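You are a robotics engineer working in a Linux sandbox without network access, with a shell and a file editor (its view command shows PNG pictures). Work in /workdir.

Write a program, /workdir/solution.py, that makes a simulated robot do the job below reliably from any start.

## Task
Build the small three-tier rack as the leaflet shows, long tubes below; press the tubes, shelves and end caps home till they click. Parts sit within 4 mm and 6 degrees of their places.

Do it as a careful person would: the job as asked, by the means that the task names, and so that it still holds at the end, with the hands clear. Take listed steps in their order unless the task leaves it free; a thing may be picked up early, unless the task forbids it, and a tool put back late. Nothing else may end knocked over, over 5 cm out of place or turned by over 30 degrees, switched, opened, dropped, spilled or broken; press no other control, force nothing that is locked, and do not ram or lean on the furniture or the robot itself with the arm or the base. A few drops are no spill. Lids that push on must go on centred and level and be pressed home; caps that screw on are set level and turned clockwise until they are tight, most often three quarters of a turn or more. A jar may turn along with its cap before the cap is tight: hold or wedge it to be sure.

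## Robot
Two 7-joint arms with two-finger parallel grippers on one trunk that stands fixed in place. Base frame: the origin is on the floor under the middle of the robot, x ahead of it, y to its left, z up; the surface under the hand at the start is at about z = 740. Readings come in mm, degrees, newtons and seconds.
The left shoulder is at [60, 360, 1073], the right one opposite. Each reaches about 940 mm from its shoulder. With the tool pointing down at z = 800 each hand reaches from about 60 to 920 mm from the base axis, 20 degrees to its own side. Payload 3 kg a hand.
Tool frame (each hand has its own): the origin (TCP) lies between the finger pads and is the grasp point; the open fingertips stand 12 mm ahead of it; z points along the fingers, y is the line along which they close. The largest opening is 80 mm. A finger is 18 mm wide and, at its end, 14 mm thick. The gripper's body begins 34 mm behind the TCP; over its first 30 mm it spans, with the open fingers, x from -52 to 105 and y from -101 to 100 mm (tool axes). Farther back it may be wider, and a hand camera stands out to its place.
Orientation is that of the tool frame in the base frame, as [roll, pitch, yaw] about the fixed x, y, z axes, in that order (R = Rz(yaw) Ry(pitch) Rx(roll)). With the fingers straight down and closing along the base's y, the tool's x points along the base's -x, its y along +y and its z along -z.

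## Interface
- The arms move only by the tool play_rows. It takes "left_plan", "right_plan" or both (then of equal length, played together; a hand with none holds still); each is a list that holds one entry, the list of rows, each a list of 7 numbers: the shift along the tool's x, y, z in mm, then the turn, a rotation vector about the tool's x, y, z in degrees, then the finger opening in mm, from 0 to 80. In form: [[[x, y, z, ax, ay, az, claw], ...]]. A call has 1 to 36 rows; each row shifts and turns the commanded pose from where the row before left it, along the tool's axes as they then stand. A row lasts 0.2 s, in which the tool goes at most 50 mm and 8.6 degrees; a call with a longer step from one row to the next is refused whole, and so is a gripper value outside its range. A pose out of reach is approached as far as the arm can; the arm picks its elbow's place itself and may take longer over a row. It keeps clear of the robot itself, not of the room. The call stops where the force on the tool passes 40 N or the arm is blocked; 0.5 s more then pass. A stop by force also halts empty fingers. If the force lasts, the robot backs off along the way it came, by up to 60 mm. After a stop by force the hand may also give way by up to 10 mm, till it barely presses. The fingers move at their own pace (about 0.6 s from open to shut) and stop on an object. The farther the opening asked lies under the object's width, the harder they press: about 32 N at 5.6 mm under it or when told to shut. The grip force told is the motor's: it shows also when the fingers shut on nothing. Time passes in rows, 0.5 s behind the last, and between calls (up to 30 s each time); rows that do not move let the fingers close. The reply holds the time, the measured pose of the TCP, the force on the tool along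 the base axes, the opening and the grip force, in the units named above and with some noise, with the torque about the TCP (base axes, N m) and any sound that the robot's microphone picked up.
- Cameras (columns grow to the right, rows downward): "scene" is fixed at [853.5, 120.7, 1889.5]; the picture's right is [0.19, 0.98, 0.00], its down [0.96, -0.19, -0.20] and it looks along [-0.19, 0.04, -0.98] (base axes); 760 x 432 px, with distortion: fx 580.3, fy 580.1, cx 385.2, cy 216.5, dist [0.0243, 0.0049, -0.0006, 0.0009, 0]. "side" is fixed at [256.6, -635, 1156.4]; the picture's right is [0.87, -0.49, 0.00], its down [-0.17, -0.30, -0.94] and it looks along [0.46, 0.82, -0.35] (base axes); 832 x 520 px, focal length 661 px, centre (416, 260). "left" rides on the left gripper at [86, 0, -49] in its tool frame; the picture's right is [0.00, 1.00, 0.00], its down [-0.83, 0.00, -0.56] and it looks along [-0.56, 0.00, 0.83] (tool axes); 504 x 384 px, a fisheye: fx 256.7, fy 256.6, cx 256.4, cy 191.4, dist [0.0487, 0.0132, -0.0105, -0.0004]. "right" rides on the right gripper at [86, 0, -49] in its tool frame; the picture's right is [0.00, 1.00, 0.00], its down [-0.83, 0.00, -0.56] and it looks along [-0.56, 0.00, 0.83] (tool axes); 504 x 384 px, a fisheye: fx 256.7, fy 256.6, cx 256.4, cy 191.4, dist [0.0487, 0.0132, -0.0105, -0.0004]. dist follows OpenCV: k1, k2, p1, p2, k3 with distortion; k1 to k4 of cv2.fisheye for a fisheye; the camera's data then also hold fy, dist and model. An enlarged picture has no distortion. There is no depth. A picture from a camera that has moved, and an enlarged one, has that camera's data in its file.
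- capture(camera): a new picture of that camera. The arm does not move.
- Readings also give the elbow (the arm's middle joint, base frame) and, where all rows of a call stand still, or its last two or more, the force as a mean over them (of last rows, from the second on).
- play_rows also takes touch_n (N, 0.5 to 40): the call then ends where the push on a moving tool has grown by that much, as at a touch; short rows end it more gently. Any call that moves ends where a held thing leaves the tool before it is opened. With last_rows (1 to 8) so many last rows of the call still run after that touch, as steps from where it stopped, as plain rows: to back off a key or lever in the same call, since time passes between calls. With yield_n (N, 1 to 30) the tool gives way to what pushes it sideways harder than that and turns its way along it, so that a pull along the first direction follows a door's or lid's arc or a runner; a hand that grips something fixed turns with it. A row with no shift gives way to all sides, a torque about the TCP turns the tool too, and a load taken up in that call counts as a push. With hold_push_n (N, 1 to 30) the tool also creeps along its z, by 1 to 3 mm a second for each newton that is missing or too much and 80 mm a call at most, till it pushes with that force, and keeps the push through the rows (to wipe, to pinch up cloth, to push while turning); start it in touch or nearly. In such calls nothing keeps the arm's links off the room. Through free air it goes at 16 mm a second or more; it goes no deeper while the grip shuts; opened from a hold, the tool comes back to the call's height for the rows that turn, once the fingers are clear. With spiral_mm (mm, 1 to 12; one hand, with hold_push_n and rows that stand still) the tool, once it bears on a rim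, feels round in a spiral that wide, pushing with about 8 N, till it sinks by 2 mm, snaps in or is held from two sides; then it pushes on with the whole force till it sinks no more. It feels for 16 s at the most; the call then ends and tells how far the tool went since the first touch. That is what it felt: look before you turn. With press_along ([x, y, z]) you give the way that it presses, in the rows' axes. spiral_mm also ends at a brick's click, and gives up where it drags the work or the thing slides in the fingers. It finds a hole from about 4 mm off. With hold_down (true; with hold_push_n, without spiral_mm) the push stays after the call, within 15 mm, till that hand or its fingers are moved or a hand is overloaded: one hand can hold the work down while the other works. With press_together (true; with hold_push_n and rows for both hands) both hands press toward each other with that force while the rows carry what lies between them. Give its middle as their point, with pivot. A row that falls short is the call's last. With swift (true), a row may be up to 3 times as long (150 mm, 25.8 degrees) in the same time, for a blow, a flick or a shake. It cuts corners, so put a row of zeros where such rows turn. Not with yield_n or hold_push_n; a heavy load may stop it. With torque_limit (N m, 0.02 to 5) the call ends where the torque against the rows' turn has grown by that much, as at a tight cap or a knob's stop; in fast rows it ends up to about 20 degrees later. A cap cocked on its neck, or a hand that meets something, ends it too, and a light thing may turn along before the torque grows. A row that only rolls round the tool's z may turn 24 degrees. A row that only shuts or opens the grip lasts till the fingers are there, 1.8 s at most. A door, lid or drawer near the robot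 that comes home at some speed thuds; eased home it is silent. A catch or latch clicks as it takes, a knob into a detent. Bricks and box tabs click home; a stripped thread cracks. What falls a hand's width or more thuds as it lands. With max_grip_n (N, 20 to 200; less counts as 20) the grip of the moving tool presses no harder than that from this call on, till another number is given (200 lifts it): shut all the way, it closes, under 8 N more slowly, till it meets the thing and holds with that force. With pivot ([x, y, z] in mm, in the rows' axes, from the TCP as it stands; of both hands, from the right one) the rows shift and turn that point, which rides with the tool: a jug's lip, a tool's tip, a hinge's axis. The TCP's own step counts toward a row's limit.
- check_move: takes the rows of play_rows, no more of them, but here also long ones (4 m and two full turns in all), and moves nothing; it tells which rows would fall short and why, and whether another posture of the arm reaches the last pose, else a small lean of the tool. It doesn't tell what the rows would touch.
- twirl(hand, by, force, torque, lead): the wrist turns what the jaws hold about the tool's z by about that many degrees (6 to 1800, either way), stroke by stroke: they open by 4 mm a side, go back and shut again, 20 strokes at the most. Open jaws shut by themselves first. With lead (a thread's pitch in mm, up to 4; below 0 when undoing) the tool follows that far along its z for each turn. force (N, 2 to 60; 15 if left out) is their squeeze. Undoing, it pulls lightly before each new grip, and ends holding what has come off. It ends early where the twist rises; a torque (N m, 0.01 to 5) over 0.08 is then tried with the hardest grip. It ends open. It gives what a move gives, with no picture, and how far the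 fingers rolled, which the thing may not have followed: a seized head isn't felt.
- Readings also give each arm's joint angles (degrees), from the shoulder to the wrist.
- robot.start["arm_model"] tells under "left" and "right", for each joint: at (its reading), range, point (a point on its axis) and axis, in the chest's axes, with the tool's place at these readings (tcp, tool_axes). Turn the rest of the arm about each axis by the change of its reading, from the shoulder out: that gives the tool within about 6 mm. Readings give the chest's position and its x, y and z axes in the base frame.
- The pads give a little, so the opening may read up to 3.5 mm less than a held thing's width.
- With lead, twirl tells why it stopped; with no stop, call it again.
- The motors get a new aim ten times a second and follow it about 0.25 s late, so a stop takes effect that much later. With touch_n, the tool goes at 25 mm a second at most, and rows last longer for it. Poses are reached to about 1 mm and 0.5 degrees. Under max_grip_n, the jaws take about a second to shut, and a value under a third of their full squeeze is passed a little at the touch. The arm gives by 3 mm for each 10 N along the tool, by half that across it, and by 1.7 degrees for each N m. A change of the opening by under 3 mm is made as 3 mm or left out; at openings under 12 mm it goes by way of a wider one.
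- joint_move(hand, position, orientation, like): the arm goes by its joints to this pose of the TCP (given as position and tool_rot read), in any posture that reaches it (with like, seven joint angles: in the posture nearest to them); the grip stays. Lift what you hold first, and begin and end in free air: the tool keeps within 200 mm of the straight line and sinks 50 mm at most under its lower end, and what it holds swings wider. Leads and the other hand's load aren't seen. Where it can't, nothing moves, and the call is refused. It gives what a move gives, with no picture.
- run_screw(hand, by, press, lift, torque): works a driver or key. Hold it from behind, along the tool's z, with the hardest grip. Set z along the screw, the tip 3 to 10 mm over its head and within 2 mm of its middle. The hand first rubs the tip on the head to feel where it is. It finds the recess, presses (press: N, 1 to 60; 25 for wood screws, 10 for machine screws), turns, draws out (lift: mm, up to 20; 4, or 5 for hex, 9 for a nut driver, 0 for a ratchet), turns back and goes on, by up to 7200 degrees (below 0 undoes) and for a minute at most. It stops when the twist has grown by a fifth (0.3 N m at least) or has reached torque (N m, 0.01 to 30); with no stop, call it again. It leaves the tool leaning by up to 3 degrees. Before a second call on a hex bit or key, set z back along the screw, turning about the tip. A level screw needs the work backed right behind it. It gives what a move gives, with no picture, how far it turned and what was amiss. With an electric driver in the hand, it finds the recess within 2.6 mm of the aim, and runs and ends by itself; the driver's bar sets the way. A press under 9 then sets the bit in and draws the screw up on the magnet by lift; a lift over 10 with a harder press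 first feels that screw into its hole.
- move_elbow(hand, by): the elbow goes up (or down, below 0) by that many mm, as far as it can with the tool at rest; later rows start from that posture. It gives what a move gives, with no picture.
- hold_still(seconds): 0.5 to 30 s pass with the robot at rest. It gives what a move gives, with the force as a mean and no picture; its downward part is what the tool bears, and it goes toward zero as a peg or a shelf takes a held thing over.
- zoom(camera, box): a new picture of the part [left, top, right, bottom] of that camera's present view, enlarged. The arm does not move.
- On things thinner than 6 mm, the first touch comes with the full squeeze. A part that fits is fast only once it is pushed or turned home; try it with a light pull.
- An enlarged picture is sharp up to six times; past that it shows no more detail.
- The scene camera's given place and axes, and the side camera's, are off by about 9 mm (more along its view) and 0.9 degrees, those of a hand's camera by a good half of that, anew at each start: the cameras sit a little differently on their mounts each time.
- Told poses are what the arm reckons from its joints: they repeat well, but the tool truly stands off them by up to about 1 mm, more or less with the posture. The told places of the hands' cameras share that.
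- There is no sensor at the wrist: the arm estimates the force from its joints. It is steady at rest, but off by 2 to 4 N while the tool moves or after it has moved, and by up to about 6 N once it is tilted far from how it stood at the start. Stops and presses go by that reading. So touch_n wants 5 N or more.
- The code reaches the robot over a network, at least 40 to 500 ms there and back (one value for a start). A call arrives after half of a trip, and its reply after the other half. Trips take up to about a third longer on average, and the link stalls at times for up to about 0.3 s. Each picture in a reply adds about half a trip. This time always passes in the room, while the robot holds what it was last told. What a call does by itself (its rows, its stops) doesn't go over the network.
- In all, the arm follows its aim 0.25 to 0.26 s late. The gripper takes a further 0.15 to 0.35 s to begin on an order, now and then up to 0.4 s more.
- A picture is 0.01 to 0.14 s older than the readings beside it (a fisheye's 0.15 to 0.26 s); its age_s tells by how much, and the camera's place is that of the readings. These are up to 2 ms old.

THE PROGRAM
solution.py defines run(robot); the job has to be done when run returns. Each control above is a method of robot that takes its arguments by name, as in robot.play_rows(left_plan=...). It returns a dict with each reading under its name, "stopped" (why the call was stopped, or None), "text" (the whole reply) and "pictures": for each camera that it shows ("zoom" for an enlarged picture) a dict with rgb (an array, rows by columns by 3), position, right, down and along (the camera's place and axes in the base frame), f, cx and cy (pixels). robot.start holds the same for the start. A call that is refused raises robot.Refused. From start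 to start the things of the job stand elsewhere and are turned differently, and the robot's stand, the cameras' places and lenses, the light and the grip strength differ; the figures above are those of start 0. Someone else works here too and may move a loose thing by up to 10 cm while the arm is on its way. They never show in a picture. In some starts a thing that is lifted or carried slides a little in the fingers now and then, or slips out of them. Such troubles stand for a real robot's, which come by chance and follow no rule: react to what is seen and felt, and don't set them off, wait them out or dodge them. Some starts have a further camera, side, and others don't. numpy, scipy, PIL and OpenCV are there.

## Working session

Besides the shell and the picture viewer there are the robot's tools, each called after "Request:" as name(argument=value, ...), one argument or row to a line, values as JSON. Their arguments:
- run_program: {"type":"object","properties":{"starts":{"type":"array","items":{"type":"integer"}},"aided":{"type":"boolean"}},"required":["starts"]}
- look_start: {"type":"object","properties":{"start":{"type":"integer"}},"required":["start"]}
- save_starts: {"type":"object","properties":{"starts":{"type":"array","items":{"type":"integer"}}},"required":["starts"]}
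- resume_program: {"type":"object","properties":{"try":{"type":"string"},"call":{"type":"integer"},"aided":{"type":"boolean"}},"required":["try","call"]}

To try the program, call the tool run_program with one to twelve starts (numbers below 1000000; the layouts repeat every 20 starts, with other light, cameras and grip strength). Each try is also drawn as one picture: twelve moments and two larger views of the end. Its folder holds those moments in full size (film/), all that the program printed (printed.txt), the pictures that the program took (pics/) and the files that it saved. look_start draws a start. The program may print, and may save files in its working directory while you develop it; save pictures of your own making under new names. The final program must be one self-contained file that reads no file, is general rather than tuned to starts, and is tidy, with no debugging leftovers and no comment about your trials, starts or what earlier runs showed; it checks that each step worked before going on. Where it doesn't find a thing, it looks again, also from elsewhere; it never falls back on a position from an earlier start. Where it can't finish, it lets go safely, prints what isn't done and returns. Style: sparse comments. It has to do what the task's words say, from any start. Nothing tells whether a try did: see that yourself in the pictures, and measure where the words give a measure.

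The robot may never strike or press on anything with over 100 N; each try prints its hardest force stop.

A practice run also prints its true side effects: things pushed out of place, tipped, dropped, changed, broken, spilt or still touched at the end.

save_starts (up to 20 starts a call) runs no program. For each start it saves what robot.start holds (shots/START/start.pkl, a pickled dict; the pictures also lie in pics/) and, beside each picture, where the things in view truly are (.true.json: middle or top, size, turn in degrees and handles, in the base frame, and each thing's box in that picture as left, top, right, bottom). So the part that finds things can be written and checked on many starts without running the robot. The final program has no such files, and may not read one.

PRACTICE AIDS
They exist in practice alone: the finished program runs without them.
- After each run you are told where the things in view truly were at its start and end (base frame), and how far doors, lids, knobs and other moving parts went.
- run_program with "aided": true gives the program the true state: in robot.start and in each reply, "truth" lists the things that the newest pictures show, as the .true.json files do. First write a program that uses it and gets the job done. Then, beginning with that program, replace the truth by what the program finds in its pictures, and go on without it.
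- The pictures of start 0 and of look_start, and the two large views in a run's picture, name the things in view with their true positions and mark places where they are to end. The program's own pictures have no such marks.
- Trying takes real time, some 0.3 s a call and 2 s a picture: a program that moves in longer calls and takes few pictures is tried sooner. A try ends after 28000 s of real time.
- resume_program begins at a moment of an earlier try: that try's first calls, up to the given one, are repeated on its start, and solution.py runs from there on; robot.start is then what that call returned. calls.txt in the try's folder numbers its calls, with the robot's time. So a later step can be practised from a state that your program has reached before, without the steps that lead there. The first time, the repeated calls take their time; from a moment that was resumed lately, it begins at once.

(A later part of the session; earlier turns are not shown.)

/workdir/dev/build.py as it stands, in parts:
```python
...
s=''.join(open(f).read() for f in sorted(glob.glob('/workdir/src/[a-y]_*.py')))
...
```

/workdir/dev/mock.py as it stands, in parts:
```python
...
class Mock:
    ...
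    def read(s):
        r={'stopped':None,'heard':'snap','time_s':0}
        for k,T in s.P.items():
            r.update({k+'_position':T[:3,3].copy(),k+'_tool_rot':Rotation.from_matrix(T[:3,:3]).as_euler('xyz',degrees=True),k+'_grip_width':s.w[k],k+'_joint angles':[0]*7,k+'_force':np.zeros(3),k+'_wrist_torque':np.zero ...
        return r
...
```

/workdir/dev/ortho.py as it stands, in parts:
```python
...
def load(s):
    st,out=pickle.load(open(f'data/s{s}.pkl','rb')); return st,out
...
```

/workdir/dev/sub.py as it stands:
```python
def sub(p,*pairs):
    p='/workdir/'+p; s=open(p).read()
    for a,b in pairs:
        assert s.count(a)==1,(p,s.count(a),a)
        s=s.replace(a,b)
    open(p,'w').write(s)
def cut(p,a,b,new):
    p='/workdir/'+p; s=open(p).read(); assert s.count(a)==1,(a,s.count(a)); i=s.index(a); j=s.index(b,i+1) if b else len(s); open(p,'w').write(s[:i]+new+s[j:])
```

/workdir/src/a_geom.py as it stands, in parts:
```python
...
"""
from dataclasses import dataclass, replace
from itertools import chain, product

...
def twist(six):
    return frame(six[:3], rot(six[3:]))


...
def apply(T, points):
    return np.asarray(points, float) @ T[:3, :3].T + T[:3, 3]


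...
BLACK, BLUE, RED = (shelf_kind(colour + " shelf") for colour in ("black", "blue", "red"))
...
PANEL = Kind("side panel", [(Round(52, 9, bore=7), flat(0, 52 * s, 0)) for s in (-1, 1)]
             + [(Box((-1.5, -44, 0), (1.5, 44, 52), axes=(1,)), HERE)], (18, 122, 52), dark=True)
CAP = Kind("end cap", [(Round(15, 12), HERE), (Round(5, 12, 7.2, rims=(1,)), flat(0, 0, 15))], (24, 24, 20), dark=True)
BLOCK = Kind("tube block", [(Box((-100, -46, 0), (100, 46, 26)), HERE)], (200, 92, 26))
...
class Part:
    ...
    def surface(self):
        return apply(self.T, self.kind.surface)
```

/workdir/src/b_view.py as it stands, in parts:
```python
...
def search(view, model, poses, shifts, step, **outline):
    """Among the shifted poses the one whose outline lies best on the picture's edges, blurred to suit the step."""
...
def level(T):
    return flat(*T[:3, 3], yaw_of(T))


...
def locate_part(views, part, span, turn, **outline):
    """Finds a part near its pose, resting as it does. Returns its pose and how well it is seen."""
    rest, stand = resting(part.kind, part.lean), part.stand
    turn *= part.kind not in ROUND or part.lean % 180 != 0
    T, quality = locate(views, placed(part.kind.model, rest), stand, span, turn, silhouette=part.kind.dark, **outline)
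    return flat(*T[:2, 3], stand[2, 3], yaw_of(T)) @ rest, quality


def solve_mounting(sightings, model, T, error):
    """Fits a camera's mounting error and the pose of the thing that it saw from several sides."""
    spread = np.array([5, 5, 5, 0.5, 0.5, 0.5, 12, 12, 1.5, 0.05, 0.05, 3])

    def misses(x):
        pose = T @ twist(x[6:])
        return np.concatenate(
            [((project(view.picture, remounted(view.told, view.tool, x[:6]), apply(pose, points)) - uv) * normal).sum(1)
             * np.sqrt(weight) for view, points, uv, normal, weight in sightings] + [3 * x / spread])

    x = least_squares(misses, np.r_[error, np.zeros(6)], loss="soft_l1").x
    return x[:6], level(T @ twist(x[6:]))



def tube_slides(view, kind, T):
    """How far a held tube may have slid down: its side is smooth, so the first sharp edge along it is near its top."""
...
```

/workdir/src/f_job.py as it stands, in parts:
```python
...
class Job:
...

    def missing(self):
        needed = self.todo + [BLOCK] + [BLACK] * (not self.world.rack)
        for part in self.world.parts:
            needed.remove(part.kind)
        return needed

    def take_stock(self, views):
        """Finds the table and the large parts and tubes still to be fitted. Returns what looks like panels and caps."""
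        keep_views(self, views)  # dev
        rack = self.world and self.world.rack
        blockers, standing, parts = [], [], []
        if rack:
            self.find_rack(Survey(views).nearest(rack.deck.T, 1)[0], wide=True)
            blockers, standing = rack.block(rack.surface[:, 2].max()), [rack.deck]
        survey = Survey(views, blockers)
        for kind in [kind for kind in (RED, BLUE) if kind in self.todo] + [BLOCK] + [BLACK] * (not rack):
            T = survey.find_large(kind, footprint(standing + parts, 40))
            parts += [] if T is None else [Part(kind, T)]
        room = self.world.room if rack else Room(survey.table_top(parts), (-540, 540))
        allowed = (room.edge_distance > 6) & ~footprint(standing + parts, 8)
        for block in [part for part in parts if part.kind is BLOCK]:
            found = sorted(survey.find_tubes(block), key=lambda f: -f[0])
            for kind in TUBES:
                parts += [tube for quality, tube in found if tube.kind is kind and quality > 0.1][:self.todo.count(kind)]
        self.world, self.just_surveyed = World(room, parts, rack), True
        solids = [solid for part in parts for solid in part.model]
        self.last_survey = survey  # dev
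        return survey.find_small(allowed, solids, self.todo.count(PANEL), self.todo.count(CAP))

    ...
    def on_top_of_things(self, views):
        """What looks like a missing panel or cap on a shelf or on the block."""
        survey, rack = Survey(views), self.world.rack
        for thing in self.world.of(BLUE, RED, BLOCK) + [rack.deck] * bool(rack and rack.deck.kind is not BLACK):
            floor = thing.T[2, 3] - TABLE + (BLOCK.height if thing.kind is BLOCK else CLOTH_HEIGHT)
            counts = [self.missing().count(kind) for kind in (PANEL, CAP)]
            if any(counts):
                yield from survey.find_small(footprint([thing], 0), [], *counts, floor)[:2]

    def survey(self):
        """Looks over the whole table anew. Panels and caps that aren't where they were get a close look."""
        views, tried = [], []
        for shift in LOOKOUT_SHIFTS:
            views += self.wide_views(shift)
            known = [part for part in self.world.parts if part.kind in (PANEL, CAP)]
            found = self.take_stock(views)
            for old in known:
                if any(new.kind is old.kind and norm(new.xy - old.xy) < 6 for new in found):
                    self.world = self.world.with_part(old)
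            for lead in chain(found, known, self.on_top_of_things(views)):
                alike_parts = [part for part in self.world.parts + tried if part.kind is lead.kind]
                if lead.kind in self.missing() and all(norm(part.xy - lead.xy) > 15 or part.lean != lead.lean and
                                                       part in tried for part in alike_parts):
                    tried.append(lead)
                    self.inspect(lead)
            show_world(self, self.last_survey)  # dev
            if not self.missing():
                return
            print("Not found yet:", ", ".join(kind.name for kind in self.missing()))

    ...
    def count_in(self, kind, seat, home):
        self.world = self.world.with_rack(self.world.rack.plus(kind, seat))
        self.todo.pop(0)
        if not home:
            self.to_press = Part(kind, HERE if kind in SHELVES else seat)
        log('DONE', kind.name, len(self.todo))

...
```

```bash
cd /workdir; cat src/z_dev.py dev/mock.py dev/build.py dev/sub.py dev/lib.py dev/lg.sh
```

```text
import pickle, time, sys, os
np.set_printoptions(precision=2, suppress=True, linewidth=200)
LOG = open('log.txt', 'w')
T0, COUNT, CLOCK, TRUTH = time.time(), [0], [0], {}
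def log(*a): print(f'[{CLOCK[0]:.0f}|{time.time()-T0:.0f}]', *[x if isinstance(x, (str, bool)) else np.round(x, 2) for x in a], flush=True, file=LOG)
def trace(arm, goal, options):
    r = arm.reading; CLOCK[0] = r['time_s']; e = untwist(inv(goal) @ arm.pose)
    extra = {k: v for k, v in r.items() if not k.startswith(('left', 'right', 'chest')) and k not in ('text', 'pictures', 'time_s', 'stopped', 'truth') and not k.startswith(('hardest', 'stops so'))}
    q = arm.read('joint angles')
    if extra or r['stopped'] or norm(e[:3]) > 2.5 or norm(e[3:]) > 1 or abs(q[4]) > 45:
        log('   ..', arm.side, arm.pose[:3, 3], e, arm.read('force'), arm.read('grip_width'), (r['stopped'] or '')[:90], str(extra or '')[:200], str(q) if abs(q[4]) > 45 else '')
def show(view, tag, quality, *items):
    COUNT[0] += 1; im = np.ascontiguousarray(view.picture['rgb'][:, :, ::-1])
    for model, T in items:
        P, _ = view.outline(model, T)
        for u in view.project(apply(T, P)): cv2.circle(im, (int(u[0] * 16), int(u[1] * 16)), 12, (0, 255, 255), -1, cv2.LINE_AA, 4)
    cv2.putText(im, f'{quality:.2f}', (4, im.shape[0] - 8), 0, .6, (255, 0, 255), 2)
    cv2.imwrite(f'o{COUNT[0]:03d}_{tag}.jpg', im); log('   pic', f'o{COUNT[0]:03d}_{tag}')
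    if SAVE: pickle.dump((view.picture, view.tool, view.error.copy(), view.fingers[0][0].lo[1], [T for _, T in items]), open(f'o{COUNT[0]:03d}_{tag}.pkl', 'wb'))
def show_world(job, S):
    w = job.world; COUNT[0] += 1
    im = np.dstack([S.layer('dark', 26), S.layer('table', 0) * .4 + w.room.top * .3, S.layer('wood', 24) * .5 + S.layer('red', 24)]) * 255; im = np.ascontiguousarray(im.clip(0, 255).astype(np.uint8))
    for p in w.parts + ([w.rack.deck] if w.rack else []):
        c = (apply(p.T, p.kind.box.corners()[[0, 2, 6, 4]])[:, :2] - ORIGIN) / CELL; cv2.polylines(im, [np.int32(c[:, ::-1].round())], True, (255, 255, 255), 1)
    cv2.imwrite(f'o{COUNT[0]:03d}_map.png', im[::-1, ::-1])
    log('WORLD', f'o{COUNT[0]:03d}', str([(p.kind.name[:5], *np.round(p.xy).astype(int).tolist()) for p in w.parts]))
def keep_views(job, views):
    pickle.dump(([(v.picture, v.tool, 0 if v.error is job.arms[0].error else 1) for v in views], [a.error for a in job.arms], TRUTH), open(f'survey{COUNT[0]:03d}.pkl', 'wb'))
def checkpoint(job, views):
    w = job.world; pickle.dump((w.room.top, [(p.kind.name, p.T) for p in w.parts], TRUTH), open('world.pkl', 'wb'))
    if STOP == 'survey': raise Trouble('checkpoint')
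def versus(kind, T, tool=None):
    c = apply(T, [0, 0, kind.height / 2]); ts = [t for t in LAST if all(w in t['name'] for w in kind.name.split())]
    if not ts: return '-'
    t = min(ts, key=lambda t: norm(t['centre'] - c)); d = t['centre'] - c
    if norm(d) > 120: return '-'
    if tool is not None: d = d @ tool[:3, :3]
    return f"T{np.round(d, 1)} tilt {t['tilt']}/{lean_of(T):.1f} dyaw {wrap(t['yaw'] - yaw_of(T), 180):.0f}"
class Spy:
    def __init__(s, r): s.r = r
    def __getattr__(s, k):
        f = getattr(s.r, k)
        if not callable(f) or k == 'Refused': return f
        def g(**a):
            r = f(**a)
            if k in ('capture', 'zoom'):
                for t in r.get('truth') or []: TRUTH[(t['name'], tuple(t['centre']))] = t
                LAST[:] = r.get('truth') or []
            return r
        return g
LAST = []
_run = run
def run(robot):
    try: _run(Spy(robot))
    except Exception:
        import traceback; traceback.print_exc(file=LOG); LOG.flush(); print('CRASH', traceback.format_exc().splitlines()[-1])
exec(open('/workdir/dev/lib.py').read())
import traceback
KINDS={k.name:k for k in (BLACK,BLUE,RED,LONG,SHORT,PANEL,CAP,BLOCK)}
S0=pickle.load(open('/workdir/shots/0/start.pkl','rb'))
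class Mock:
    class Refused(Exception): pass
    def __init__(s):
        s.start=dict(S0); s.P={'left':down((470,90,1100)),'right':down((470,-90,1100))}; s.P['left']=down((390,390,1130)); s.w={'left':80,'right':80}; s.rows=0; s.start.update(s.read()); s.paths=[]
    def read(s):
        r={'stopped':None,'heard':'snap','time_s':0}
        for k,T in s.P.items():
            r.update({k+'_position':T[:3,3].copy(),k+'_tool_rot':Rotation.from_matrix(T[:3,:3]).as_euler('xyz',degrees=True),k+'_grip_width':s.w[k],k+'_joint angles':[0]*7,k+'_force':np.zeros(3),k+'_wrist_torque':np.zeros(3)})
        return r
    def play_rows(s,left_plan=None,right_plan=None,**o):
        k='left' if left_plan else 'right'; rows=(left_plan or right_plan)[0]; assert len(rows)<=36
        path=[]
        for r in rows:
            assert norm(r[:3])<=50 and norm(r[3:6])<=8.6,r
            s.P[k]=s.P[k]@twist(r[:6]); s.w[k]=r[6]; s.rows+=1; path.append(s.P[k])
        s.hook(k,np.array(path))
        return s.read()
class Dummy:
    def __init__(s,T): s.tool=T
Arm.look=lambda s,points=None: Dummy(s.pose)
Arm.holds=lambda s: True
Job.measure_load=lambda *a: None
Job.height_over_seat=lambda *a: (0,1)
def locate(views,model,T,*a,**k): return T,.9
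def fit(views,model,T,*a,**k): return T,.9
def load_world(d):
    top,parts,T=pickle.load(open(d+'/world.pkl','rb'))
    return World(Room(top,(-540,540)),[Part(KINDS[n],P) for n,P in parts])
def draw(w,extra=()):
    im=np.dstack([w.room.top*70]*3).astype(np.uint8); col={BLACK:(255,255,255),BLUE:(255,128,0),RED:(0,0,255),PANEL:(0,255,0),CAP:(0,255,255)}
    for p,c,th in [(p,col.get(p.kind,(0,128,255)),1) for p in w.parts]+list(extra):
        q=(apply(p.T,p.kind.box.corners()[[0,2,6,4]])[:,:2]-ORIGIN)/CELL; cv2.polylines(im,[np.int32(q[:,::-1].round())],True,c,th)
    return np.ascontiguousarray(im[::-1,::-1][40:,20:-20])
def trial(d,verb=False):
    VERB[0]=False; L=[]
    def lg(*a):
        L.append(a)
        if verb and a[0] not in('seen','held','rack','align','short','press','pressed','level','DONE'): print('   ',*[x if isinstance(x,(str,bool)) else np.round(x,1) for x in a])
    globals()['log']=lg
    r=Mock(); job=Job(r); job.world=load_world(d); w0=World(job.world.room,[Part(p.kind,p.T.copy()) for p in job.world.parts]); bad=[0]; wall=[99]
    def hook(k,path):
        a=job.arms[k=='right']; bad[0]+=int(np.isinf(a.posture(path)[2]).sum()); wall[0]=min(wall[0],job.world.without(*job.world.parts).with_rack(None).clearances(a,path,a.opening,a.load)[1].min())
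    r.hook=hook; t=time.time(); msg='ok'; extra=[]; extra2=[]; t1=0
    try:
        for n in range(45):
            job.step()
            if n==0: t1=time.time()-t
            if job.world.rack and not extra: extra=[(Part(BLACK,job.world.rack.deck.T),(255,0,255),2)]
            extra2+=[(Part(p.kind,p.T),(255,0,255),1) for p in job.world.of(PANEL,CAP) if not any(norm(p.xy-q.xy)<1 for q in w0.parts)]
            if not job.todo and not job.to_press: break
        else: msg='FAIL moves'
    except Trouble as e: msg='FAIL '+str(e)+f' ({len(job.todo)} left)'
    picks=[a for a in L if a[0]=='PICK']
    print(d[-7:],msg,f'{t1:.0f}/{time.time()-t:.0f}s rows',r.rows,'asides',sum(a[-1]=='ASIDE' for a in picks)-1,'unreach',bad[0],'wall',round(wall[0]),' '.join(f'{a[1][0] if a[1][:2] not in("bl","si") else a[1][:3]}{a[2][0].upper()}{"~"*(a[-1]=="ASIDE")}{"S"*(a[-2]=="SLEEVE")}{a[4]:.0f}'+(f'/{a[6]:.0f}' if a[6]>1 else '') for a in picks),flush=True)
    im=draw(w0,extra+extra2); cv2.putText(im,d[-2:],(5,20),0,.6,(255,255,255),1); return im
if __name__=='__main__':
    ds=[d for d in sorted(glob.glob('/workdir/runs/02[56]_*')) if len(sys.argv)<2 or d[-2:] in sys.argv[1:]]
    if len(ds)>2:
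        from multiprocessing import Pool
        ims=Pool(2).map(trial,ds,1)
    else: ims=[trial(d,True) for d in ds]
    while len(ims)%4: ims.append(ims[0]*0)
    cv2.imwrite('/workdir/v/mock.png',np.vstack([np.hstack(ims[i:i+4]) for i in range(0,len(ims),4)]))
import sys,re,glob
mode=sys.argv[1] if len(sys.argv)>1 else 'dev'
s=''.join(open(f).read() for f in sorted(glob.glob('/workdir/src/[a-y]_*.py')))
if mode=='final':
    s=''.join(l for l in s.splitlines(True) if not l.strip().startswith('log(') and not l.rstrip().endswith('# dev'))
else:
    s+=open('/workdir/src/z_dev.py').read()+f"STOP={mode!r}\nSAVE={'save' in sys.argv}\n"
open('/workdir/solution.py','w').write(s); compile(s,'solution.py','exec'); print(len(s.splitlines()),'lines')
def sub(p,*pairs):
    p='/workdir/'+p; s=open(p).read()
    for a,b in pairs:
        assert s.count(a)==1,(p,s.count(a),a)
        s=s.replace(a,b)
    open(p,'w').write(s)
def cut(p,a,b,new):
    p='/workdir/'+p; s=open(p).read(); assert s.count(a)==1,(a,s.count(a)); i=s.index(a); j=s.index(b,i+1) if b else len(s); open(p,'w').write(s[:i]+new+s[j:])
import sys,pickle,json,glob,time,os
exec(''.join(open(f).read() for f in sorted(glob.glob('/workdir/src/[a-y]_*.py'))))
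np.set_printoptions(precision=2,suppress=True,linewidth=180)
VERB=[True]
def log(*a):
    if VERB[0]: print('   ',*[x if isinstance(x,(str,bool)) else np.round(x,2) for x in a])
def show(*a): pass
versus=lambda *a: ''
trace=show_world=keep_views=checkpoint=show
def from_pics(d):
    E={k:np.zeros(6) for k in('left','right')}; V=[]; RC=Rotation.from_matrix(np.c_[[0,1,0],[-.8269,0,-.5624],[-.5624,0,.8269]]).as_matrix()
    for f in sorted(glob.glob(d+'/pics/*.json')):
        side=f.split('_')[-1][:-5]
        if side in E and '/000_' not in f:
            p=json.load(open(f)); p['rgb']=cv2.imread(f[:-5]+'.png')[:,:,::-1].copy()
            V.append(View(p,camera_pose(p)@inv(frame((86,0,-49.4),RC)),80,E[side]))
    return V
def overlay(view,*items,z=1):
    im=cv2.resize(np.ascontiguousarray(view.picture['rgb'][:,:,::-1]),None,fx=z,fy=z,interpolation=cv2.INTER_CUBIC)
    for model,T in items:
        P,_=view.outline(model,T)
        for u in (view.project(apply(T,P))+.5)*z-.5: cv2.circle(im,(int(u[0]*16),int(u[1]*16)),10,(0,255,255),-1,cv2.LINE_AA,4)
    return im
def cases(runs,tag,name):
    """saved (view, T, logline) for pictures of that tag whose log line mentions name"""
    out=[]
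    for d in sorted(sum((glob.glob('/workdir/runs/'+r) for r in runs.split()),[])):
        L=open(d+'/log.txt').read().splitlines()
        for i,l in enumerate(L):
            if ' pic o' in l and l.endswith(tag):
                line=L[i-1] if tag=='held' else L[i+1]
                f=d+'/'+l.split()[-1]+'.pkl'
                if name in line and os.path.exists(f):
                    p,tool,err,half,Ts=pickle.load(open(f,'rb')); v=View(p,tool,2*abs(half+15),err); v.file=f[14:-4]; v.after=L[i+1]; out.append((v,Ts[0],line))
    return out
#!/bin/bash
# lg.sh run pattern before after
grep -vE 'large|panel \[|\] cap \[|tubes|mount|straight' /workdir/runs/$1/log.txt | grep -E -B${3:-8} -A${4:-1} "${2:-TROUBLE}" | cut -c1-${5:-210}
```

```bash
cd /workdir; python3 - <<'E'
exec(open('dev/sub.py').read())
sub('src/a_geom.py',("from dataclasses import dataclass, replace\n","from collections import Counter\nfrom dataclasses import dataclass, replace\n"))
sub('src/b_view.py',("    return x[:6], level(T @ twist(x[6:]))\n\n\n\n","    return x[:6], level(T @ twist(x[6:]))\n\n\n"))
cut('src/f_job.py',"    def missing(self):","    def take_stock(",'''    def missing(self):
        """How many parts of each kind are needed but not known to stand anywhere."""
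        needed = Counter(self.todo + [BLOCK] + [BLACK] * (not self.world.rack))
        return needed - Counter(part.kind for part in self.world.parts)

''')
sub('src/f_job.py',("counts = [self.missing().count(kind) for kind in (PANEL, CAP)]","counts = [self.missing()[kind] for kind in (PANEL, CAP)]"),
('''                alike_parts = [part for part in self.world.parts + tried if part.kind is lead.kind]
                if lead.kind in self.missing() and all(norm(part.xy - lead.xy) > 15 or part.lean != lead.lean and
                                                       part in tried for part in alike_parts):
''','''                settled = self.world.parts + [part for part in tried if part.lean == lead.lean]
                if lead.kind in self.missing() and not any(lead.near(part, 15) for part in settled):
'''),
("if any(new.kind is old.kind and norm(new.xy - old.xy) < 6 for new in found):","if any(old.near(new, 6) for new in found):"))
sub('src/a_geom.py',('''        return apply(self.T, self.kind.surface)
''','''        return apply(self.T, self.kind.surface)

    def near(self, other, distance):
        return self.kind is other.kind and norm(self.xy - other.xy) < distance
'''))
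sub('dev/mock.py',("Job.height_over_seat=lambda *a: (0,1)\n","def _on_seat(s,arm,kind,seat):\n    s.count_in(kind,seat,True); return True\nJob.find_on_seat=_on_seat\nJob.lies_level=lambda *a: True\n"),
("def fit(views,model,T,*a,**k): return T,.9\n","def fit(views,model,T,*a,**k): return T,.9\ndef locate_part(views,part,*a,**k): return part.T,.9\n"),
("'level','DONE')","'level','DONE','gripped')"))
E
python3 dev/build.py dev save; OMP_NUM_THREADS=1 timeout 560 python3 dev/mock.py 2>&1 | cut -c1-230
```

```text
1825 lines
start40 ok 27/34s rows 1606 asides 3 unreach 0 wall 8 eL~1 blaL~2 sidL~S5 eL~3 lL5/30 lR6/15 lR4/20 lR4/25 sidR3 sidL3 bluL0 sL2/15 sR4 sR2/8 sR8/25 sidR3 sidR3 rL0 eL0 eL0 eL1 eL1
start42 ok 24/31s rows 1702 asides 4 unreach 0 wall 34 sidL~4 eR~3 blaL~0 sidL~S19/15 lL0 lR1 lR1 lR0 sidL3 sidR5 bluL0 sL0 sL1 sR1 sR0 sidL2 sidR3 rL0 eR0 eL0 eL~4/8 eL0 eL1
start41 ok 62/70s rows 1862 asides 6 unreach 1 wall 43 sidR~3 eR~3 eL~4 eL~4 blaL~0 sidR~S10 eL~7 lR3/8 lR4/15 lR4/20 lR4/25 sidR3 sidL5 bluL3 sR2 sR1 sR1/8 sR13/25 sidR2 sidR2 rL0 eR0 eL0 eL1 eL2
start43 ok 21/28s rows 1752 asides 5 unreach 0 wall 34 sidL~1 sidL~4 sidR~3 eL~6 blaL~0 eL~2 lR2/8 lR3/8 lR3/15 lR3/20 sidL3 sidR3 bluL1 sR1 sR1 sR1 sR3 sidR1 sidL2 rL1 eL0 eL1 eL2 eL2
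start44 ok 18/24s rows 1598 asides 3 unreach 0 wall 48 sidL~2 sidL~5 blaL~0 eL~2 lL0 lL0 lR0 lR0 sidR3 sidL3 bluL4 sL0 sR0 sR2/8 sL1/8 sidL2 sidL3 rL1 eL0 eL1 eL1 eL2
start45 ok 20/26s rows 1649 asides 4 unreach 0 wall 14 sidL~4 eR~5 blaR~0 sidR~S9 eR~8 lR1 lR2 lR0 lR0 sidR3 sidL3 bluL3 sR1 sR2 sR0 sR0 sidL1 sidR2 rL0 eL0 eR0 eR1 eL1
start46 ok 18/25s rows 1711 asides 4 unreach 0 wall 39 sidL~3 sidL~3 blaL~2 sidL~S5 sidR~4 lR2 lL2/15 lR2/8 lR2/15 sidL3 sidR3 bluL4 sR0 sR1/8 sL1 sL2/8 sidL2 sidL2 rL1 eL0 eL1 eL1 eL2
start47 ok 18/25s rows 1838 asides 5 unreach 0 wall 18 sidR~3 eL~2 blaL~0 sidR~S8 eL~6 eL~2 lR1 lL2/8 lR0 lR0 sidR3 sidR4 bluL1 sR1 sL1 sR0 sR0 sidR2 sidR3 rL4/8 eL1 eL1 eL1 eL2
start48 ok 28/37s rows 1638 asides 4 unreach 0 wall 48 eL~6/8 eL~2 eL~4 blaL~0 sidL~S5 lR4/15 lR5/15 lR4/15 lR2/20 sidL3 sidR3 bluL1 sR1 sR1 sR1 sR2 sidR5 sidR2 rL1 eL0 eL1 eL1 eL2
start49 ok 15/22s rows 1788 asides 5 unreach 0 wall -7 sidL~3 eL~1 blaL~0 sidR~S7 sidL~3 eL~3 lR1 lR3/8 lR2/15 lR4/25 sidL3 sidR3 bluL1 sR1 sR2 sR1/8 sL4/20 sidL2 sidR2 rL0 eL0 eL0 eL1 eL1
start51 ok 20/25s rows 1733 asides 4 unreach 0 wall 30 eR~2 eL~4 blaL~0 sidL~S6 eL~6 lL1 lR0 lL1 lR0 sidR3 sidL7 bluL0 sL1 sR0 sL2 sR0 sidL2 sidR3 rL0 eL1 eL1 eR1 eL2
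start50 ok 28/35s rows 1746 asides 6 unreach 0 wall 3 sidR~3 sidL~3 sidR~5 sidL~3 eL~4 blaL~1 eL~12/8 lR1 lR0 lR1 lR1/8 sidR3 sidL3 bluL2 sR1 sR0 sR0 sR2/15 sidR2 sidL2 rL2 eL0 eL1 eL2 eL2
start52 ok 11/15s rows 1664 asides 3 unreach 0 wall 48 sidL~6 blaL~0 sidL~S4 sidL~5 lL1 lL0 lR1 lR1/8 sidL3 sidR4 bluL5 sR0 sR0 sL0 sL0 sidL2 sidL4 rL2 eL1 eL1 eL2 eL3
start53 ok 24/31s rows 1780 asides 5 unreach 0 wall 40 sidL~S5 sidR~5 sidL~2 eR~2 blaR~1 eL~2 lR1 lR1 lR0 lR0 sidL3 sidR4 bluL2 sR1 sR1 sR1 sR2/15 sidL2 sidR2 rL2 eR0 eL1 eL1 eL3
start54 ok 17/23s rows 1773 asides 5 unreach 1 wall 27 sidL~S4 sidR~4 sidR~3 blaL~1 sidR~3 eL~7/8 lR0 lR0 lL1 lL1/8 sidR3 sidL3 bluL2 sR0 sR1 sL1 sR2/15 sidR2 sidL2 rL2 eL1 eL0 eL2 eL2
start55 ok 19/25s rows 1873 asides 6 unreach 0 wall 39 sidR~2 sidL~2 blaL~0 sidR~3 eL~1 eR~2 eL~2 lR1 lR2 lR0 lR0 sidL3 sidR3 bluL0 sR1 sR2 sR0 sR0 sidR2 sidL4 rL1 eL0 eR0 eL0 eL2
start56 ok 21/27s rows 1580 asides 3 unreach 0 wall 39 sidR~3 sidL~3 eL~5 blaL~0 lR1 lR1 lR0 lR0 sidR3 sidR4 bluL1 sR1 sR1 sR0 sR0 sidL2 sidR2 rL1 eL1 eL1 eL2 eL2
start57 ok 18/24s rows 1551 asides 3 unreach 0 wall 25 sidL~3 eL~2 eL~4 blaL~0 lR1 lR1 lR1 lR0 sidR3 sidR4 bluL1 sL1 sR1 sR1 sR0 sidL2 sidR2 rL0 eL0 eL1 eL1 eL1
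start58 ok 20/26s rows 1744 asides 5 unreach 0 wall 48 sidR~2 sidL~4 sidR~5 eL~4 blaL~0 eL~4 lR2 lR3 lR2/8 lR1/8 sidR3 sidR3 bluL1 sR1 sR1 sR0 sR1/8 sidL2 sidR2 rL1 eL0 eL0 eL1 eL1
start59 ok 20/28s rows 1779 asides 5 unreach 0 wall 48 sidL~3 sidR~4 sidL~3 eR~4 blaL~2 eL~4 lR1 lR2/8 lR2/8 lR3/15 sidL2 sidR3 bluL1 sR1 sR0 sR0 sR1 sidR2 sidL2 rL1 eL0 eL1 eR1 eL6/8
```

Request:
run_program(
  starts=[60,65,71,74],
  aided=true,
)

```text
start 60: the program ran to its end; ended at 826 s after 432 calls; force stops 0; side effects: none; picture: runs/030_start60/film.png
truly, at the start (base frame, mm): black rack shelf middle [721.0, 151.0, 759.0], turned -2.0 degrees; stiff side panel middle [493.0, -151.0, 766.0], turned -4.0 degrees; stiff side panel middle [591.0, -214.0, 766.0], turned -118.0 degrees; stiff side panel middle [682.0, -13.0, 766.0], turned -25.0 degrees; stiff side panel middle [645.0, -143.0, 766.0], turned 96.0 degrees; long rack tube middle [832.0, 13.0, 807.0], turned -85.0 degrees; long rack tube middle [836.0, -34.0, 807.0], turned -85.0 degrees; long rack tube middle [840.0, -82.0, 807.0], turned -85.0 degrees; long rack tube middle [844.0, -130.0, 807.0], turned -85.0 degrees; blue rack shelf middle [792.0, 553.0, 759.0], turned -85.0 degrees; short rack tube middle [784.0, 10.0, 790.0], turned -85.0 degrees; short rack tube middle [788.0, -38.0, 790.0], turned -85.0 degrees; short rack tube middle [792.0, -86.0, 790.0], turned -85.0 degrees; short rack tube middle [796.0, -134.0, 790.0], turned -85.0 degrees; red rack shelf middle [577.0, 608.0, 759.0], turned 128.0 degrees; end cap middle [553.0, 343.0, 750.0], turned 179.0 degrees
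truly, at the end (base frame, mm): black rack shelf middle [545.0, 22.0, 759.0], turned -90.0 degrees; stiff side panel middle [544.0, 126.0, 939.0], turned 90.0 degrees; stiff side panel middle [546.0, -84.0, 804.0], turned -90.0 degrees; stiff side panel middle [545.0, -83.0, 939.0], turned -90.0 degrees; stiff side panel middle [544.0, 127.0, 804.0], turned 91.0 degrees; long rack tube middle [492.0, 126.0, 827.0], turned -90.0 degrees; long rack tube middle [494.0, -84.0, 827.0], turned -79.0 degrees; long rack tube middle [598.0, -83.0, 827.0], turned -89.0 degrees; long rack tube middle [596.0, 127.0, 827.0], turned -90.0 degrees; blue rack shelf middle [545.0, 22.0, 894.0], turned -90.0 degrees; short rack tube middle [492.0, 126.0, 944.0], turned -80.0 degrees; short rack tube middle [494.0, -84.0, 944.0], turned -40.0 degrees; short rack tube middle [598.0, -83.0, 944.0], turned -98.0 degrees; short rack tube middle [596.0, 127.0, 944.0], turned -100.0 degrees; red rack shelf middle [545.0, 22.0, 994.0], turned 90.0 degrees; end cap middle [492.0, 126.0, 1018.0], turned 158.0 degrees
The rack is built.

start 65: the program ran to its end; ended at 852 s after 428 calls; force stops 0; side effects: none; picture: runs/030_start65/film.png
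truly, at the start (base frame, mm): black rack shelf middle [634.0, 155.0, 759.0], turned 96.0 degrees; stiff side panel middle [563.0, -101.0, 766.0], turned 99.0 degrees; stiff side panel middle [576.0, -207.0, 766.0], turned 99.0 degrees; stiff side panel middle [545.0, -317.0, 766.0], turned -118.0 degrees; stiff side panel middle [530.0, -254.0, 766.0], turned -90.0 degrees; long rack tube middle [775.0, -120.0, 807.0], turned -91.0 degrees; long rack tube middle [775.0, -168.0, 807.0], turned -91.0 degrees; long rack tube middle [774.0, -216.0, 807.0], turned -91.0 degrees; long rack tube middle [774.0, -264.0, 807.0], turned -91.0 degrees; blue rack shelf middle [726.0, 444.0, 759.0], turned 68.0 degrees; short rack tube middle [727.0, -120.0, 790.0], turned -91.0 degrees; short rack tube middle [727.0, -168.0, 790.0], turned -91.0 degrees; short rack tube middle [726.0, -216.0, 790.0], turned -91.0 degrees; short rack tube middle [726.0, -264.0, 790.0], turned -91.0 degrees; red rack shelf middle [539.0, 511.0, 759.0], turned -89.0 degrees; end cap middle [474.0, 343.0, 750.0], turned 68.0 degrees
truly, at the end (base frame, mm): black rack shelf middle [542.0, -19.0, 759.0], turned -106.0 degrees; stiff side panel middle [570.0, 82.0, 939.0], turned 74.0 degrees; stiff side panel middle [514.0, -120.0, 939.0], turned 75.0 degrees; stiff side panel middle [514.0, -121.0, 804.0], turned -106.0 degrees; stiff side panel middle [570.0, 82.0, 804.0], turned -106.0 degrees; long rack tube middle [520.0, 96.0, 827.0], turned -95.0 degrees; long rack tube middle [620.0, 68.0, 827.0], turned -105.0 degrees; long rack tube middle [564.0, -134.0, 827.0], turned -116.0 degrees; long rack tube middle [464.0, -106.0, 827.0], turned -76.0 degrees; blue rack shelf middle [542.0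, -19.0, 894.0], turned 75.0 degrees; short rack tube middle [620.0, 68.0, 944.0], turned -107.0 degrees; short rack tube middle [520.0, 96.0, 944.0], turned -107.0 degrees; short rack tube middle [564.0, -134.0, 944.0], turned -116.0 degrees; short rack tube middle [464.0, -106.0, 944.0], turned -67.0 degrees; red rack shelf middle [542.0, -19.0, 994.0], turned -105.0 degrees; end cap middle [519.0, 96.0, 1018.0], turned 44.0 degrees
The rack is built.

start 71: the program ran to its end; ended at 861 s after 451 calls; force stops 0; side effects: none; picture: runs/030_start71/film.png
truly, at the start (base frame, mm): black rack shelf middle [610.0, 182.0, 759.0], turned -90.0 degrees; stiff side panel middle [728.0, 117.0, 766.0], turned 23.0 degrees; stiff side panel middle [746.0, -52.0, 766.0], turned -13.0 degrees; stiff side panel middle [434.0, -167.0, 766.0], turned 55.0 degrees; stiff side panel middle [434.0, -52.0, 766.0], turned 79.0 degrees; long rack tube middle [590.0, -61.0, 807.0], turned -92.0 degrees; long rack tube middle [588.0, -109.0, 807.0], turned -92.0 degrees; long rack tube middle [586.0, -157.0, 807.0], turned -92.0 degrees; long rack tube middle [584.0, -205.0, 807.0], turned -92.0 degrees; blue rack shelf middle [696.0, 442.0, 759.0], turned -82.0 degrees; short rack tube middle [542.0, -59.0, 790.0], turned -92.0 degrees; short rack tube middle [540.0, -107.0, 790.0], turned -92.0 degrees; short rack tube middle [538.0, -155.0, 790.0], turned -92.0 degrees; short rack tube middle [536.0, -203.0, 790.0], turned -92.0 degrees; red rack shelf middle [535.0, 475.0, 759.0], turned 94.0 degrees; end cap middle [439.0, 259.0, 750.0], turned -54.0 degrees
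truly, at the end (base frame, mm): black rack shelf middle [511.0, 91.0, 759.0], turned 180.0 degrees; stiff side panel middle [406.0, 90.0, 939.0], turned 0.0 degrees; stiff side panel middle [616.0, 91.0, 804.0], turned 0.0 degrees; stiff side panel middle [617.0, 90.0, 939.0], turned 180.0 degrees; stiff side panel middle [406.0, 90.0, 804.0], turned 0.0 degrees; long rack tube middle [617.0, 142.0, 827.0], turned -60.0 degrees; long rack tube middle [616.0, 38.0, 827.0], turned -110.0 degrees; long rack tube middle [407.0, 143.0, 827.0], turned -69.0 degrees; long rack tube middle [406.0, 39.0, 827.0], turned -60.0 degrees; blue rack shelf middle [511.0, 91.0, 894.0], turned 180.0 degrees; short rack tube middle [616.0, 38.0, 944.0], turned -130.0 degrees; short rack tube middle [617.0, 142.0, 944.0], turned -30.0 degrees; short rack tube middle [407.0, 143.0, 944.0], turned -41.0 degrees; short rack tube middle [406.0, 39.0, 944.0], turned -60.0 degrees; red rack shelf middle [511.0, 91.0, 994.0], turned 0.0 degrees; end cap middle [406.0, 142.0, 1018.0], turned -14.0 degrees
Trouble: the red shelf isn't where it was
The rack is built.

start 74: the program ran to its end; ended at 791 s after 441 calls; force stops 0; side effects: none; picture: runs/030_start74/film.png
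truly, at the start (base frame, mm): black rack shelf middle [690.0, 272.0, 759.0], turned 87.0 degrees; stiff side panel middle [428.0, 31.0, 766.0], turned -31.0 degrees; stiff side panel middle [583.0, -6.0, 766.0], turned -153.0 degrees; stiff side panel middle [479.0, -139.0, 766.0], turned 86.0 degrees; stiff side panel middle [499.0, -219.0, 766.0], turned -118.0 degrees; long rack tube middle [750.0, 45.0, 807.0], turned -93.0 degrees; long rack tube middle [748.0, -3.0, 807.0], turned -93.0 degrees; long rack tube middle [746.0, -51.0, 807.0], turned -93.0 degrees; long rack tube middle [744.0, -99.0, 807.0], turned -93.0 degrees; blue rack shelf middle [652.0, 539.0, 759.0], turned -72.0 degrees; short rack tube middle [702.0, 47.0, 790.0], turned -93.0 degrees; short rack tube middle [700.0, -1.0, 790.0], turned -93.0 degrees; short rack tube middle [698.0, -49.0, 790.0], turned -93.0 degrees; short rack tube middle [696.0, -97.0, 790.0], turned -93.0 degrees; red rack shelf middle [453.0, 509.0, 759.0], turned -96.0 degrees; end cap middle [362.0, 300.0, 750.0], turned 141.0 degrees
truly, at the end (base frame, mm): black rack shelf middle [502.0, 6.0, 759.0], turned 91.0 degrees; stiff side panel middle [501.0, 110.0, 939.0], turned 92.0 degrees; stiff side panel middle [501.0, 111.0, 804.0], turned -89.0 degrees; stiff side panel middle [504.0, -99.0, 939.0], turned 91.0 degrees; stiff side panel middle [504.0, -100.0, 804.0], turned -89.0 degrees; long rack tube middle [449.0, 110.0, 827.0], turned -171.0 degrees; long rack tube middle [452.0, -100.0, 827.0], turned -89.0 degrees; long rack tube middle [556.0, -99.0, 827.0], turned -110.0 degrees; long rack tube middle [553.0, 111.0, 827.0], turned -102.0 degrees; blue rack shelf middle [502.0, 6.0, 894.0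], turned -89.0 degrees; short rack tube middle [452.0, -100.0, 944.0], turned -129.0 degrees; short rack tube middle [552.0, 111.0, 944.0], turned -70.0 degrees; short rack tube middle [448.0, 110.0, 944.0], turned -79.0 degrees; short rack tube middle [556.0, -98.0, 944.0], turned -79.0 degrees; red rack shelf middle [502.0, 6.0, 994.0], turned -89.0 degrees; end cap middle [448.0, 109.0, 1018.0], turned 73.0 degrees
The rack is built.
```

```bash
cd /workdir; for s in 60 65 71 74; do echo == $s; grep -E 'held|TROUBLE|thud|INSPECT' runs/030_start$s/log.txt | grep -v ' pic ' | python3 -c "
import sys,re
for l in sys.stdin:
    m=re.search(r'held .*\[(.*)\]',l)
    if m:
        v=[float(x) for x in m.group(1).split()]
        if max(map(abs,v[:3]))>2.5 or max(map(abs,v[3:]))>2: print(l.strip())
    else: print(l.strip()[:200])
"; done
```

```text
== 60
[670|859] held side panel 0.69 [0.49 1.38 5.35 0.19 0.49 0.08]
== 65
== 71
[660|868] TROUBLE the red shelf isn't where it was
== 74
[707|963] held end cap 0.66 [-0.67 -0.4   2.63  0.08  0.59  0.  ]
```

View /workdir/runs/030_start71/film.png

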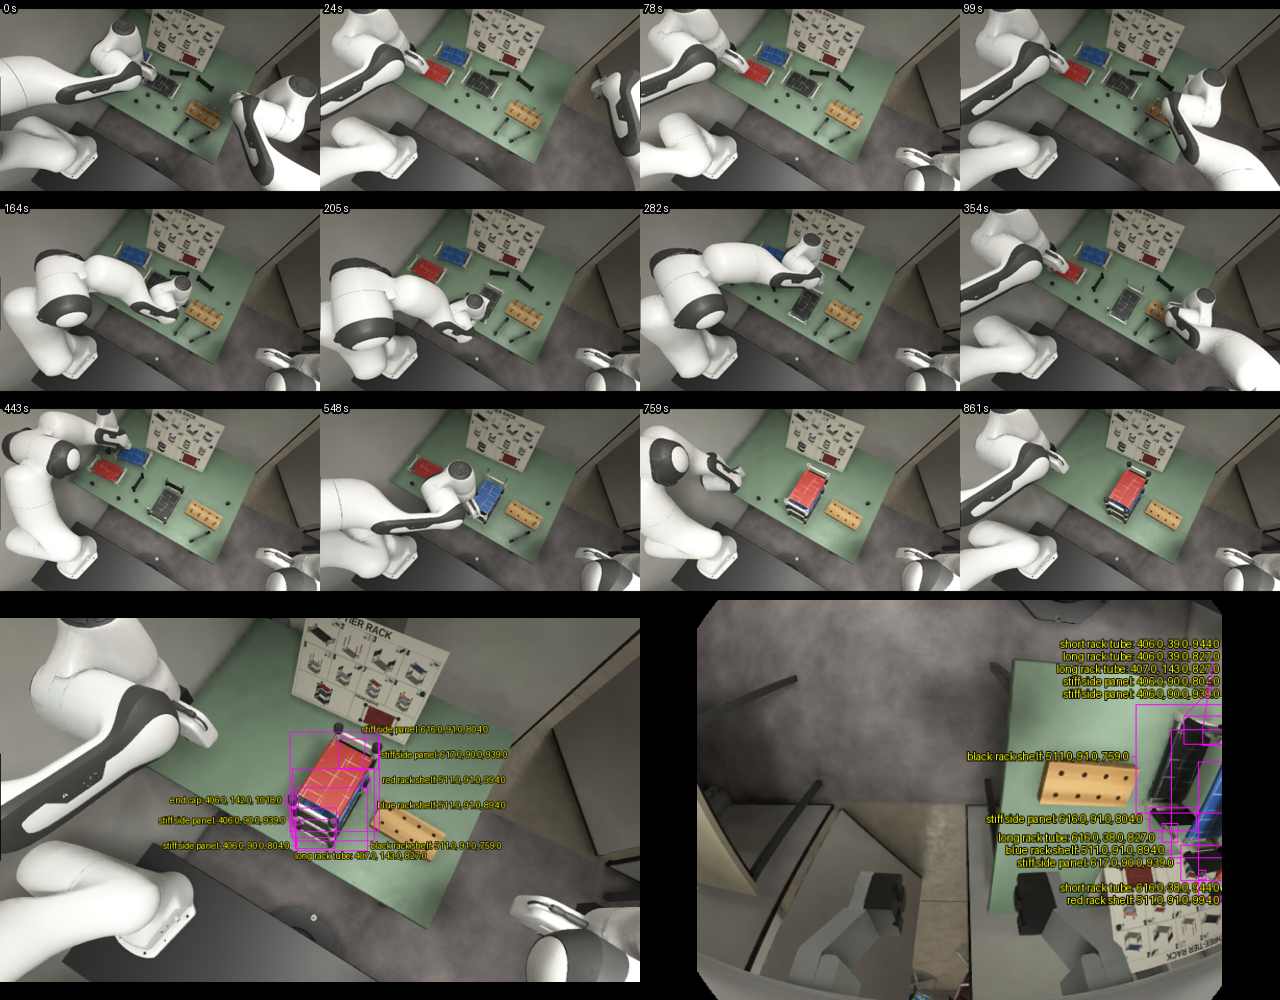

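```bash
cd /workdir; grep -h ' tubes ' runs/029_*/log.txt runs/030_*/log.txt | awk 'NR%3==0' | cut -c1-120 | head -20; python3 - <<'E'
import pickle,numpy as np
s=pickle.load(open('shots/0/start.pkl','rb'))
m=s['arm_model']['left']; print(m['range'], m['at'])
E
grep -h -B3 -A1 'left the fingers' runs/02[789]_*/log.txt | grep -E 'TROUBLE|\.\.' | cut -c1-220
```

```text
[701|814] tubes [0.16 0.12 0.17 0.18 0.2  0.15 0.18 0.16 0.19 0.19 0.23 0.24 0.19 0.15 0.19 0.2 ]
[235|411] tubes [0.71 0.69 0.7  0.7  0.59 0.59 0.69 0.52 0.72 0.68 0.63 0.59 0.87 0.82 0.85 0.8 ]
[432|532] tubes [0.2  0.15 0.17 0.13 0.59 0.54 0.56 0.45 0.22 0.22 0.23 0.15 0.81 0.8  0.78 0.65]
[37|47] tubes [0.63 0.66 0.62 0.7  0.51 0.52 0.5  0.51 0.54 0.6  0.59 0.69 0.68 0.73 0.71 0.69]
[27|51] tubes [0.56 0.46 0.46 0.52 0.32 0.33 0.34 0.31 0.45 0.34 0.4  0.49 0.52 0.54 0.51 0.46]
[99|141] tubes [0.75 0.75 0.79 0.79 0.62 0.53 0.54 0.56 0.71 0.69 0.66 0.74 0.85 0.75 0.74 0.8 ]
[39|67] tubes [0.39 0.35 0.35 0.33 0.32 0.37 0.36 0.27 0.34 0.35 0.38 0.34 0.41 0.38 0.4  0.33]
[99|178] tubes [0.78 0.77 0.64 0.73 0.49 0.63 0.53 0.61 0.74 0.78 0.58 0.71 0.77 0.78 0.64 0.72]
[774|893] tubes [0.26 0.25 0.32 0.33 0.18 0.2  0.3  0.32 0.3  0.27 0.36 0.36 0.2  0.2  0.33 0.35]
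[904|1003] tubes [0.2  0.22 0.27 0.29 0.18 0.28 0.32 0.34 0.29 0.29 0.35 0.35 0.24 0.29 0.4  0.4 ]
[31|59] tubes [0.37 0.38 0.35 0.37 0.31 0.38 0.33 0.33 0.38 0.3  0.33 0.31 0.41 0.43 0.4  0.39]
[512|643] tubes [0.16 0.19 0.25 0.24 0.55 0.54 0.63 0.62 0.2  0.23 0.22 0.23 0.8  0.8  0.81 0.84]
[98|182] tubes [0.48 0.5  0.52 0.49 0.56 0.56 0.48 0.46 0.44 0.55 0.43 0.42 0.62 0.71 0.68 0.62]
[875|982] tubes [0.22 0.19 0.2  0.21 0.15 0.16 0.17 0.16 0.23 0.19 0.21 0.21 0.15 0.2  0.19 0.13]
[1097|1173] tubes [0.2  0.2  0.2  0.24 0.17 0.16 0.15 0.18 0.21 0.19 0.2  0.22 0.16 0.16 0.18 0.14]
[30|40] tubes [0.5  0.53 0.45 0.4  0.45 0.37 0.45 0.26 0.48 0.52 0.45 0.44 0.58 0.59 0.54 0.37]
[105|145] tubes [0.69 0.72 0.77 0.77 0.5  0.65 0.65 0.59 0.64 0.7  0.69 0.76 0.78 0.86 0.9  0.86]
[695|911] tubes [0.23 0.25 0.37 0.3  0.16 0.19 0.34 0.31 0.27 0.3  0.41 0.33 0.2  0.25 0.41 0.3 ]
[[-164.0, 164.0], [-99.0, 99.0], [-164.0, 164.0], [6.0, 174.0], [-164.0, 164.0], [-33.0, 179.0], [-209.0, 119.0]] [1.42, -1.37, 4.9, 115.84, 0.12, 65.52, 6.31]
[635|514]    .. left [ 596.4  218.9 1047.7] [-0.47 62.72 17.19 -0.09 -0.01 -6.82] [-0.2  0.6 -0.3] 0.0 stopped in row 11 (left hand): the held thing left the tool; the commanded pose is now the {'heard': 'thud', 'stopped
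[635|514] TROUBLE the end cap left the fingers
[694|552]    .. left [ 630.7  192.6 1046. ] [-50.66  40.49  19.18  -0.1   -0.4   -0.09] [-1.2  2.6 -0.8] 0.0 stopped in row 10 (left hand): the held thing left the tool; the commanded pose is now the {'heard': 'thud', 's
[694|552] TROUBLE the end cap left the fingers
[476|559]    .. left [643.7 625.4 796.3] [-0.22 -0.07  0.8  -0.1   0.1   0.  ] [ 0.1 -1.  -0.8] 0.0 stopped in row 3 (left hand): the held thing left the tool; the commanded pose is now the  {'stopped in row 3 (left hand
[476|559] TROUBLE the blue shelf left the fingers
[227|343]    .. right [653.5 -29.4 844.1] [12.03 -8.95  1.56  0.1   0.2   0.23] [ 1.   0.9 -1.2] 0.0 stopped in row 7 (right hand): the held thing left the tool; the commanded pose is now the {'stopped in row 7 (right ha
[227|343] TROUBLE the side panel left the fingers
[814|928]    .. left [554.6 354.1 786.3] [ 0.4 -0.3  0.3 -0.  -0.   0. ] [-0.6 -0.3 -3.7] 0.0 stopped in row 3 (left hand): the held thing left the tool; the commanded pose is now the  {'stopped in row 3 (left hand)': 't
[814|928] TROUBLE the end cap left the fingers
[652|794]    .. right [ 664.6   -8.1 1012.3] [ 99.86 -45.95  59.09   0.39   0.27  37.7 ] [-0.4  1.1  0.8] 0.0 stopped in row 12 (right hand): the held thing left the tool; the commanded pose is now th {'heard': 'thud', '
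[652|794] TROUBLE the side panel left the fingers
[220|361]    .. left [614.6  96.2 847.8] [ -96.77 -151.28    0.41    0.25   -0.3    12.71] [-0.9  0.2 -1.1] 0.0 stopped in row 6 (left hand): the held thing left the tool; the commanded pose is now the  {'stopped in row 
[220|361] TROUBLE the side panel left the fingers
[479|606]    .. left [653.  508.6 795.2] [ 0.07 -0.44  0.5  -0.    0.   -0.  ] [-1.3 -0.7 -0.4] 0.0 stopped in row 3 (left hand): the held thing left the tool; the commanded pose is now the  {'stopped in row 3 (left hand
[479|606] TROUBLE the blue shelf left the fingers
[174|338]    .. right [ 654.3 -136.7  918.1] [ 25.38 105.67 -69.67  -0.04  -0.21 -42.74] [-0.4  1.2 -0.9] 0.0 stopped in row 10 (right hand): the held thing left the tool; the commanded pose is now th {'heard': 'thud', '
[174|338] TROUBLE the side panel left the fingers
[339|502]    .. left [361.3 299.7 754.1] [ 0.41 -0.13  0.87  0.13  0.2   0.2 ] [1.3 0.3 0.6] 41.9 stopped in row 6 (left hand): the force on the tool passed its limit at 40 N (the readings {'stopped in row 6 (left hand)'
[345|508]    .. left [434.2 289.  830.1] [   8.22  255.96  -15.8   -20.36   -0.39 -148.9 ] [-0.8 -0.7  0.3] 0.0 stopped in row 9 (left hand): the held thing left the tool; the commanded pose is now the  {'stopped in row 
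[345|508] TROUBLE the end cap left the fingers
```

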